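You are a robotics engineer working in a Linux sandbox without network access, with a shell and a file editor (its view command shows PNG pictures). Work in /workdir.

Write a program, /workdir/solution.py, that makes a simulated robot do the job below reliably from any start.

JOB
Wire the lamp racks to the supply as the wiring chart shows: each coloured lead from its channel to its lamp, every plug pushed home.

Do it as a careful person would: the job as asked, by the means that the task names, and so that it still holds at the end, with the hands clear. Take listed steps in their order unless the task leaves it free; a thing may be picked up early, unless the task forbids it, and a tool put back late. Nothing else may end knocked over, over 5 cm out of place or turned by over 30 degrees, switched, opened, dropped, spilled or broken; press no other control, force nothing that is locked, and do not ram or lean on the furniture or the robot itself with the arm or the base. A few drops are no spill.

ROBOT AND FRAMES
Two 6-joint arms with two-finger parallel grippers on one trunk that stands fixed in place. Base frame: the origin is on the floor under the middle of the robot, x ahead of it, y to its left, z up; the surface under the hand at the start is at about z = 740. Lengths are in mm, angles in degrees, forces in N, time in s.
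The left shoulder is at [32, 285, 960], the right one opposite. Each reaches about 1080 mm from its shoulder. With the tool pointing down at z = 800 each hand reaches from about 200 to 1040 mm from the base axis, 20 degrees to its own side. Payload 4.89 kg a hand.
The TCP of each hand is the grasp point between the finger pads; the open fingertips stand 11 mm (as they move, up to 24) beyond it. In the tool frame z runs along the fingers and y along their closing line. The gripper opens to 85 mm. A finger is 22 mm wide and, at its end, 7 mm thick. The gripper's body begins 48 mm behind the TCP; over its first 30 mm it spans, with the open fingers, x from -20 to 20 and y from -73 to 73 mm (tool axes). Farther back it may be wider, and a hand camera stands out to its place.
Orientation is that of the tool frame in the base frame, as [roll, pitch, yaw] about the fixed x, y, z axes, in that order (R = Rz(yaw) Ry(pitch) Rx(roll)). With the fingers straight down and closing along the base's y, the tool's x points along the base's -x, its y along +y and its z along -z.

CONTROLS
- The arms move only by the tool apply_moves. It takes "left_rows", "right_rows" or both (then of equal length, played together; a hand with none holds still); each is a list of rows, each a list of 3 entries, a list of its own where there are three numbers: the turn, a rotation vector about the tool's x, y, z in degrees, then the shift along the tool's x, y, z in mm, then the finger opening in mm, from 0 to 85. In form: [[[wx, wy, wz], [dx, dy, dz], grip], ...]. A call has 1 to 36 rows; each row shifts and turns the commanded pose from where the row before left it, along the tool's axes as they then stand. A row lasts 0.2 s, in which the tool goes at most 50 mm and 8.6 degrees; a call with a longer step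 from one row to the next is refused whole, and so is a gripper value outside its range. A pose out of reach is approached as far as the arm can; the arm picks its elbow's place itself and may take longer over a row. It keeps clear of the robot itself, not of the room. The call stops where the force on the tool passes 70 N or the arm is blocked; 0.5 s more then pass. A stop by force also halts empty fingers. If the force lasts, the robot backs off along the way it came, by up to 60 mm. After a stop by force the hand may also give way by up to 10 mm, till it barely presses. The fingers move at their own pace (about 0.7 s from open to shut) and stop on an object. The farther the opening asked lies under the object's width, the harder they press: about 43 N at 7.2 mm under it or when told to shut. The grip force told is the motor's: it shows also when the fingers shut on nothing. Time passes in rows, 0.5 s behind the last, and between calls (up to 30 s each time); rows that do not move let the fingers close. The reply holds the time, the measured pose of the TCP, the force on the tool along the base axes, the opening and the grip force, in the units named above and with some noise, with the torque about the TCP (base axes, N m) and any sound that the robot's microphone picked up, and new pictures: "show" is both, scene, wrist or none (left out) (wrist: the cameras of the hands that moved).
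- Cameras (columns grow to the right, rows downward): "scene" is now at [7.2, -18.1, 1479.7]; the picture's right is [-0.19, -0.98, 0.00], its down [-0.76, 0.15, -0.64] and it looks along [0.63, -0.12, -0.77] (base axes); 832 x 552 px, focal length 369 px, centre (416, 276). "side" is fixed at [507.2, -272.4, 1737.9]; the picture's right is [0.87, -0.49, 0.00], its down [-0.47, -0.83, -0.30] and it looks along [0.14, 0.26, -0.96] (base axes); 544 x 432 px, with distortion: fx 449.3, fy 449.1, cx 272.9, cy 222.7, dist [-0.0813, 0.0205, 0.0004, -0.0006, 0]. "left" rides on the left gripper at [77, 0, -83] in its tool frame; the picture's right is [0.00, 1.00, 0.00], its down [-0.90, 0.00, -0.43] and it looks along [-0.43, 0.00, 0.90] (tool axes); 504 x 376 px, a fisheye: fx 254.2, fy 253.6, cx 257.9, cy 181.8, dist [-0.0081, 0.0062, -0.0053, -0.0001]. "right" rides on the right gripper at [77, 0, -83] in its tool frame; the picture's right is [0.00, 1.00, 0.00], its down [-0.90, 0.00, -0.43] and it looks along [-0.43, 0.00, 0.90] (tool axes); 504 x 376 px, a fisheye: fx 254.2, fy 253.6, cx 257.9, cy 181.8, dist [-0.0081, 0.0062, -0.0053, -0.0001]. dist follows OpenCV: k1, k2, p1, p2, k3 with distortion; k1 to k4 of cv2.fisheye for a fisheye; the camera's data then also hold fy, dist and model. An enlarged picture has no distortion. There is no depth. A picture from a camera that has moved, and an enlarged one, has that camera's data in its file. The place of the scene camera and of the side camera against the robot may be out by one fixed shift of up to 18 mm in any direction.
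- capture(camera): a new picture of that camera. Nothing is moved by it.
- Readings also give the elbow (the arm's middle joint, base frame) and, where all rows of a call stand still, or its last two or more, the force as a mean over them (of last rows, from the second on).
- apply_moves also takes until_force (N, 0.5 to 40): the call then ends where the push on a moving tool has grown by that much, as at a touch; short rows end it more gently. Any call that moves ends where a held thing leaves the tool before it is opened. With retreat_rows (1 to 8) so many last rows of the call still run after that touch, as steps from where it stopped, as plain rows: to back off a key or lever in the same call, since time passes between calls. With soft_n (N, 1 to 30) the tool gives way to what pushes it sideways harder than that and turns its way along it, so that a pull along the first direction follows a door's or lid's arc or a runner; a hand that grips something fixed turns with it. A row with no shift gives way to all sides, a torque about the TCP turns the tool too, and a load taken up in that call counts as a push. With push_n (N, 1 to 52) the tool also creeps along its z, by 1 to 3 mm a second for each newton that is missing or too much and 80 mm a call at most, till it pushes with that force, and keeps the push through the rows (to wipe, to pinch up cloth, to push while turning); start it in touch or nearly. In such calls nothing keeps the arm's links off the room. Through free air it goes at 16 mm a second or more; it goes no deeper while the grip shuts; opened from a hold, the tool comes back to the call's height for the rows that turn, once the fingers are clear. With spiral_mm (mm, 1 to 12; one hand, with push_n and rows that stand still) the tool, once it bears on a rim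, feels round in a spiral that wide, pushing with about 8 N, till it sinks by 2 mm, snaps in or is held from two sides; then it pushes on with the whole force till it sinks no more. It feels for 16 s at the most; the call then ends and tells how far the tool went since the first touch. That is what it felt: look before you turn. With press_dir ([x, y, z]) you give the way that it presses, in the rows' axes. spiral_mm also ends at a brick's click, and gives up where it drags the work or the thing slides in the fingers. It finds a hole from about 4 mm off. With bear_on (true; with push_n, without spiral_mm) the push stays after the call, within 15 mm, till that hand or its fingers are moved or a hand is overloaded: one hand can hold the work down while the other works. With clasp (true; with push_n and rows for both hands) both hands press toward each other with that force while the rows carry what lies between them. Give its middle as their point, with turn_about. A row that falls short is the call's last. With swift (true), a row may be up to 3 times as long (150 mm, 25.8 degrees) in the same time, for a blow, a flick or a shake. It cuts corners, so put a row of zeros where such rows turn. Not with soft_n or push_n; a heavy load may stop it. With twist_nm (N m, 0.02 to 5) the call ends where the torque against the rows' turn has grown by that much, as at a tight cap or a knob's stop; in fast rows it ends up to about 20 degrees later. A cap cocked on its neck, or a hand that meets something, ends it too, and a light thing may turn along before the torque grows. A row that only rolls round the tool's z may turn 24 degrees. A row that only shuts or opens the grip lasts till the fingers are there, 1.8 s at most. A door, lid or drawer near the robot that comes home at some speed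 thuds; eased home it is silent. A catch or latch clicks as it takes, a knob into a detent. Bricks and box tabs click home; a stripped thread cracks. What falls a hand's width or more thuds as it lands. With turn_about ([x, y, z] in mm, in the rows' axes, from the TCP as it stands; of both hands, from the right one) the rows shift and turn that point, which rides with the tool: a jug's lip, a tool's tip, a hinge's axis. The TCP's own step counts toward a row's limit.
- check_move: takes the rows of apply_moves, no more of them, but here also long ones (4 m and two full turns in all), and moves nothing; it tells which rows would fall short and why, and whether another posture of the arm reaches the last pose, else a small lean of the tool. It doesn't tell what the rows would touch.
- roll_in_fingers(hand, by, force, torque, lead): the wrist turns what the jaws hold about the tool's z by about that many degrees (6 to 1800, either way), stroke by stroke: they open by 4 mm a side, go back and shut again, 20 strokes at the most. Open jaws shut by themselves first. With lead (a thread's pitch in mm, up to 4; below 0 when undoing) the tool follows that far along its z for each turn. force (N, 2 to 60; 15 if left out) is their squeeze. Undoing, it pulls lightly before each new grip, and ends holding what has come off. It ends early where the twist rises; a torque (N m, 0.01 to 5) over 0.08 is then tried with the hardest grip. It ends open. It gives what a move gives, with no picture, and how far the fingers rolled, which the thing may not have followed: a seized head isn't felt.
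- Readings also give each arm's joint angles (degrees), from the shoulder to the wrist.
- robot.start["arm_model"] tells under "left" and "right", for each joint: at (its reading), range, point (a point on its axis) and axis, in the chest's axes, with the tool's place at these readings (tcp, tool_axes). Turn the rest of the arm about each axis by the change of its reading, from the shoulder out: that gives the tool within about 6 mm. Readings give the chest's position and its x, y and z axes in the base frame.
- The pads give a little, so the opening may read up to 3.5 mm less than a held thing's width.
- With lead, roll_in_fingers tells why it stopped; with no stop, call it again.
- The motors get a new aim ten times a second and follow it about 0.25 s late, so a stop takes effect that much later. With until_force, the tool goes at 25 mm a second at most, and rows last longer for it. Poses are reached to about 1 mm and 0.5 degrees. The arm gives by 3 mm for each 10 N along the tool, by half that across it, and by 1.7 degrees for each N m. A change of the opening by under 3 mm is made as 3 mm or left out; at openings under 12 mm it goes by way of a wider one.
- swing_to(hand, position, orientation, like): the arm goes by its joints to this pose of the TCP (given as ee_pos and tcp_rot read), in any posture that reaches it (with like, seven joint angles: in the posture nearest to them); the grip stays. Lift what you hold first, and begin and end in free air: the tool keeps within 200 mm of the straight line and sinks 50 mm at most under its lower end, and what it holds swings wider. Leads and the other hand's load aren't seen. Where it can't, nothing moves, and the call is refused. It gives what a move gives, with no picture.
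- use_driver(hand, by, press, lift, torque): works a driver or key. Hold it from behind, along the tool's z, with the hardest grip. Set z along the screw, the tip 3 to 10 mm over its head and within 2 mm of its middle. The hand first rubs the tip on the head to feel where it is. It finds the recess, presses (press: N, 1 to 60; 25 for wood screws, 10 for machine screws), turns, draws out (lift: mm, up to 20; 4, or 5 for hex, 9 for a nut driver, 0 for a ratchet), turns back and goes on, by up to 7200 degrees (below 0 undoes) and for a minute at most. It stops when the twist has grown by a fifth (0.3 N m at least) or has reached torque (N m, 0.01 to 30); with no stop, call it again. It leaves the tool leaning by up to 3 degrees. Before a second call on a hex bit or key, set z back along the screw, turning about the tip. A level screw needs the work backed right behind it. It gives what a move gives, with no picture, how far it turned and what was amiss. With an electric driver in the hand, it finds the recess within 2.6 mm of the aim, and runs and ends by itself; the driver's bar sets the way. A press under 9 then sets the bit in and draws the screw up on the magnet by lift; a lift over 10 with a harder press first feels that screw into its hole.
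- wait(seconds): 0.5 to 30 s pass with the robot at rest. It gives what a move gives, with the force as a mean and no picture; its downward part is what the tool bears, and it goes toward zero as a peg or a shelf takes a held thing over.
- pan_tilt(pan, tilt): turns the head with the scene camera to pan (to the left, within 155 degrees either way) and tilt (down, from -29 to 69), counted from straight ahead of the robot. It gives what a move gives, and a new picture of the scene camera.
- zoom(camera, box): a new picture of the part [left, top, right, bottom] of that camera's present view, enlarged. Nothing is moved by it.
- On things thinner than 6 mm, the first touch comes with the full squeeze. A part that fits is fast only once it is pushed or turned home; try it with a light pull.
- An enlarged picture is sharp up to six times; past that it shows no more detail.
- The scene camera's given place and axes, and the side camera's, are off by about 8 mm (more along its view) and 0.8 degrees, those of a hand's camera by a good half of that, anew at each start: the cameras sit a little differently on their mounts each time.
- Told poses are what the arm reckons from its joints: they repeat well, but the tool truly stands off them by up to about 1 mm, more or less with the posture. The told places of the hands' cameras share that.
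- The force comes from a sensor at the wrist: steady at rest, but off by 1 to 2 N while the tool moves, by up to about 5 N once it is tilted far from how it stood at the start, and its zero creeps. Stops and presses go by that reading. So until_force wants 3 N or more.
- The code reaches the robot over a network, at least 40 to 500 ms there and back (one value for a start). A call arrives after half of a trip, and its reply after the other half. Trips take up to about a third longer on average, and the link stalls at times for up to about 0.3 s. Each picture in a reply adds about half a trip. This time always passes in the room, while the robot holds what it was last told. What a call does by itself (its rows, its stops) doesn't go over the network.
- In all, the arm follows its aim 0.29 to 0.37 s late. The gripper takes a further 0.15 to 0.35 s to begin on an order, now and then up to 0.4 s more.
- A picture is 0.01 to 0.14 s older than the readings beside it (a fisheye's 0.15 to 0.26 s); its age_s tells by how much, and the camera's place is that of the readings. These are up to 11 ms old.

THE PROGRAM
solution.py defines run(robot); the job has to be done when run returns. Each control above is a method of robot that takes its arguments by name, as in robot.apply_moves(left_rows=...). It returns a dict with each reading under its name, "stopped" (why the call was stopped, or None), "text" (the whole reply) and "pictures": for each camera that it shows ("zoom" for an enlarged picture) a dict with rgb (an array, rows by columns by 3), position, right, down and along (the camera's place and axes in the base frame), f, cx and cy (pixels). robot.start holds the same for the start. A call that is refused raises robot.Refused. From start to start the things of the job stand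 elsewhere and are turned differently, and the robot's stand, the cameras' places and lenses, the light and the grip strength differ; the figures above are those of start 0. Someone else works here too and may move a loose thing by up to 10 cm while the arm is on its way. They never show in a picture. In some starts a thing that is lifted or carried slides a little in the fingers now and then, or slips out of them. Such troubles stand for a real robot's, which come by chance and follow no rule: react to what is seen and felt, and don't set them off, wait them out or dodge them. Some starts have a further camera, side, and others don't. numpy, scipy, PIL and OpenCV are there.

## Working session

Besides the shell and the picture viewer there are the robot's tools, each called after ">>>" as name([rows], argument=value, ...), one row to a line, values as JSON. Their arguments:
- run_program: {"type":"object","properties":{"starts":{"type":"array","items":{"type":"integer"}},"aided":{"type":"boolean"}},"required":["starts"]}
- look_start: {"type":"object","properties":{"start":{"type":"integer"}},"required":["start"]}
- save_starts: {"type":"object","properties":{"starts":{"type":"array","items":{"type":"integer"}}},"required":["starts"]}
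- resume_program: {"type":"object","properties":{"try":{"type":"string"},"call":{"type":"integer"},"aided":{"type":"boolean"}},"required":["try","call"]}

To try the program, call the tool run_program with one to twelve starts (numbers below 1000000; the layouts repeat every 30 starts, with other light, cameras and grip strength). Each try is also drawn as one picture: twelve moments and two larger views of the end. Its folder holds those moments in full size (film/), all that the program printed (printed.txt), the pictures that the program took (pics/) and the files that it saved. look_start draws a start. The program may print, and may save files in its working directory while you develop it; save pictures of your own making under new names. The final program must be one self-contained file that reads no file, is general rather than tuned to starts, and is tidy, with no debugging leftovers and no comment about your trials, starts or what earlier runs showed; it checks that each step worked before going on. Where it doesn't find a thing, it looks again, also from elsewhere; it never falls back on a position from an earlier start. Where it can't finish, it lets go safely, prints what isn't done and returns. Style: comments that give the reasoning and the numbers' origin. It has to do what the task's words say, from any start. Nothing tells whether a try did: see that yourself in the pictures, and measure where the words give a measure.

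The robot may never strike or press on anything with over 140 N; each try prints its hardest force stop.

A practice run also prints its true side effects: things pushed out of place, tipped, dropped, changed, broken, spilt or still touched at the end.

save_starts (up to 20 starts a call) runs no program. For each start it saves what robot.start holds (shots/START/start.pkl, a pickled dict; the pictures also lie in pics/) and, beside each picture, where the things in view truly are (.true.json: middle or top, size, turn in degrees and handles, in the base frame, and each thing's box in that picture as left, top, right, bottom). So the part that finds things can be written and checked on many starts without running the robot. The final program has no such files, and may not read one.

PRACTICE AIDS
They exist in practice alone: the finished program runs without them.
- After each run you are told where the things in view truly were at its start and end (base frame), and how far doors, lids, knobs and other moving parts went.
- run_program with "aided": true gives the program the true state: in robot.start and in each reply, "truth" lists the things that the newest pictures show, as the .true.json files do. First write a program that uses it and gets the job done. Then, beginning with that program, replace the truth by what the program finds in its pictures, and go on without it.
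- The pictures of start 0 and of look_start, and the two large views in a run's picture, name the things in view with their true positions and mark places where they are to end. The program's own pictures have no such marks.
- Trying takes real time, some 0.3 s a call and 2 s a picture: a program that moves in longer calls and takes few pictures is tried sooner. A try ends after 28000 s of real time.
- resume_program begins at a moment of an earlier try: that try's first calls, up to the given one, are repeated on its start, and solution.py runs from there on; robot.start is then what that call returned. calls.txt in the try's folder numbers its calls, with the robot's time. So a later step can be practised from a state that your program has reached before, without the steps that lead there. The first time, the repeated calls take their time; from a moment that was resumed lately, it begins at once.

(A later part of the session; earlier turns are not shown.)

View /workdir/v/b.png

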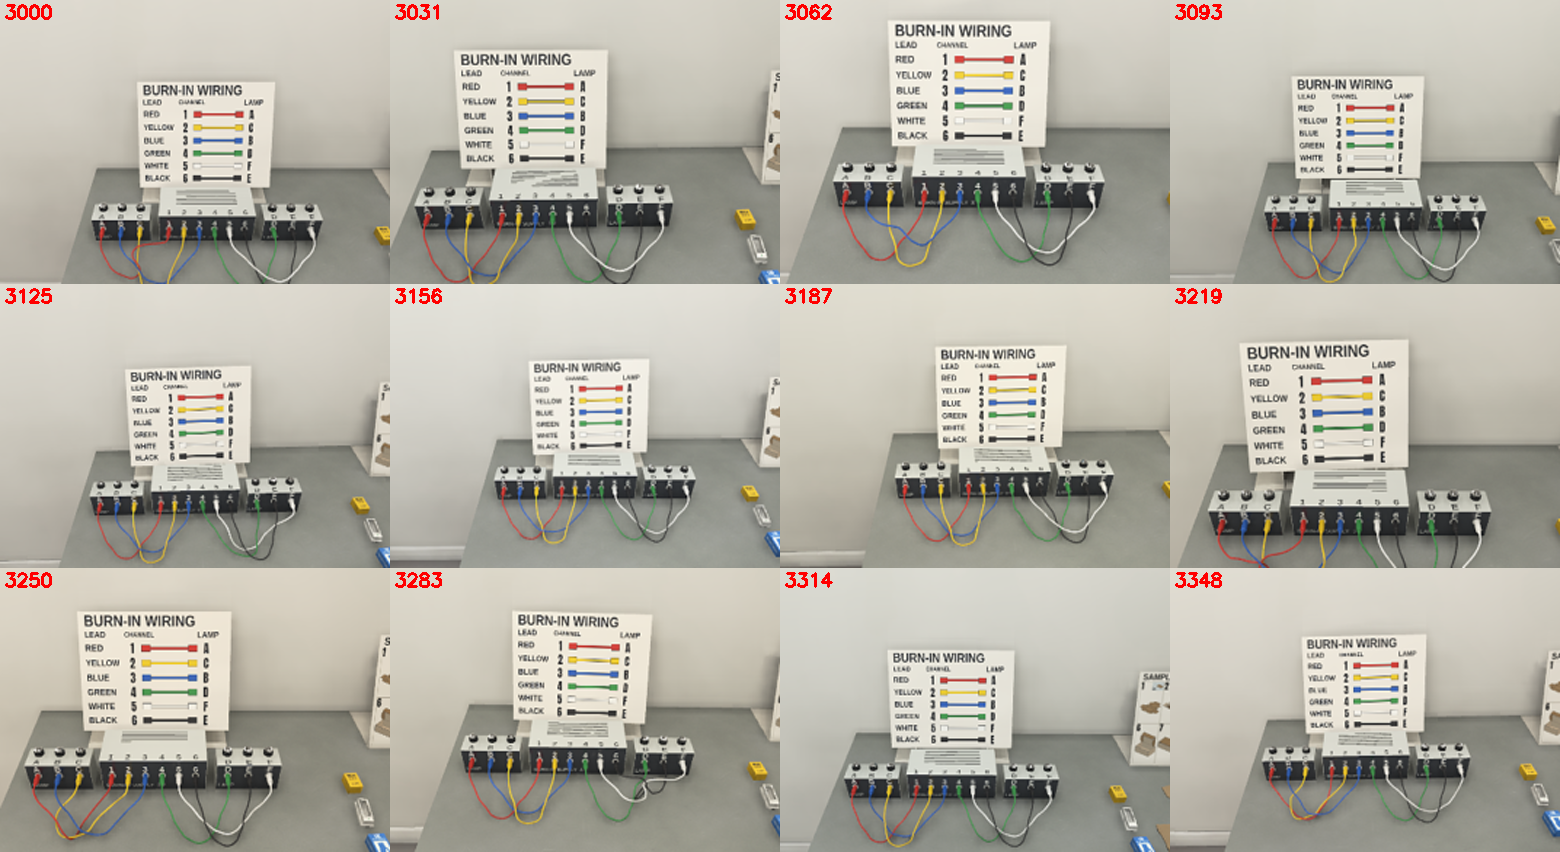

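View /workdir/v/c.png

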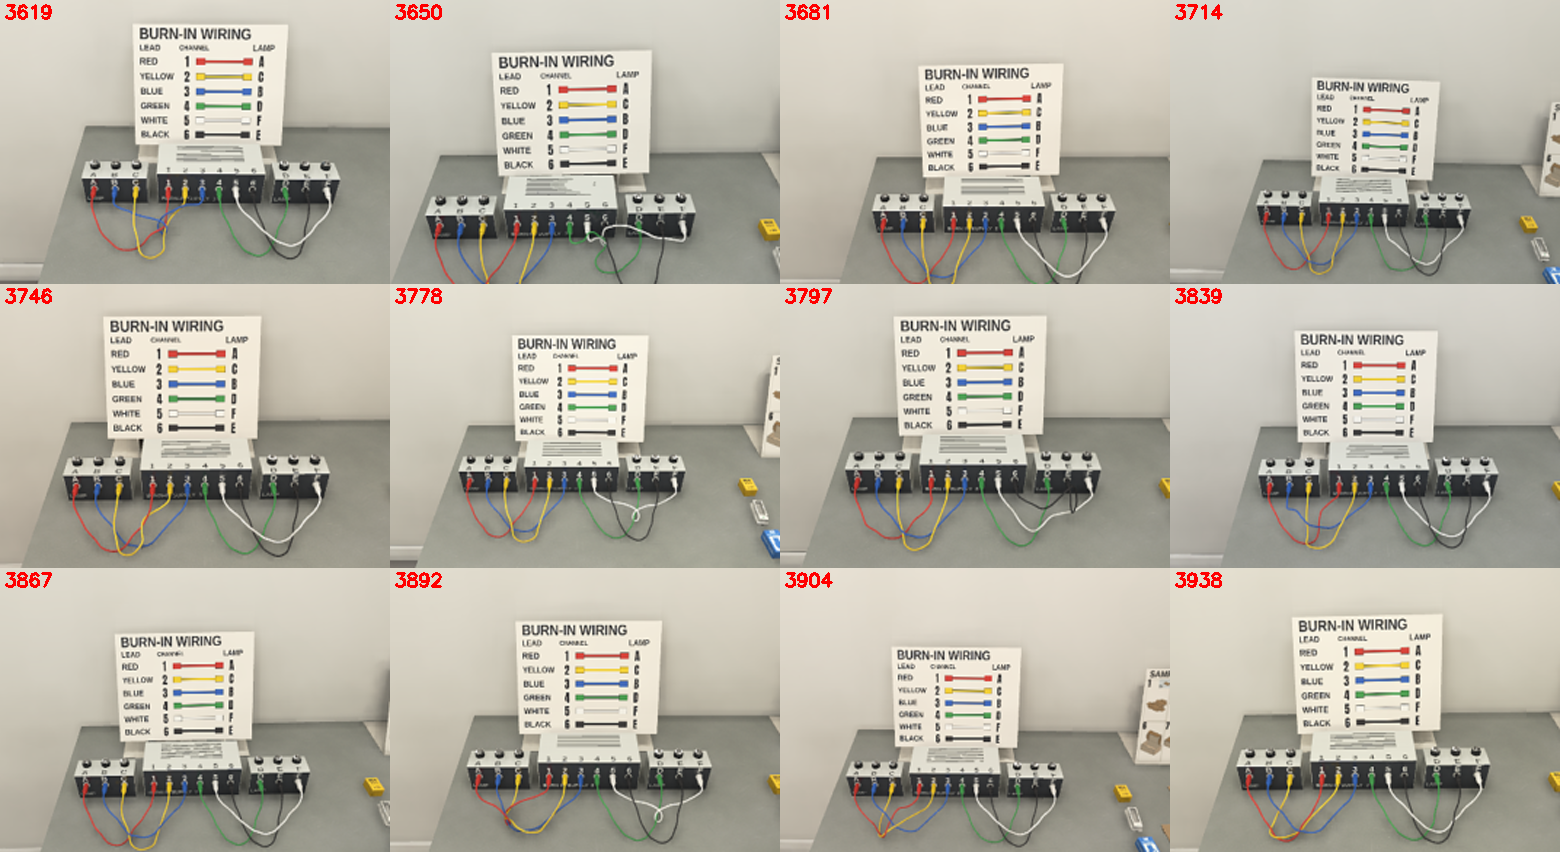

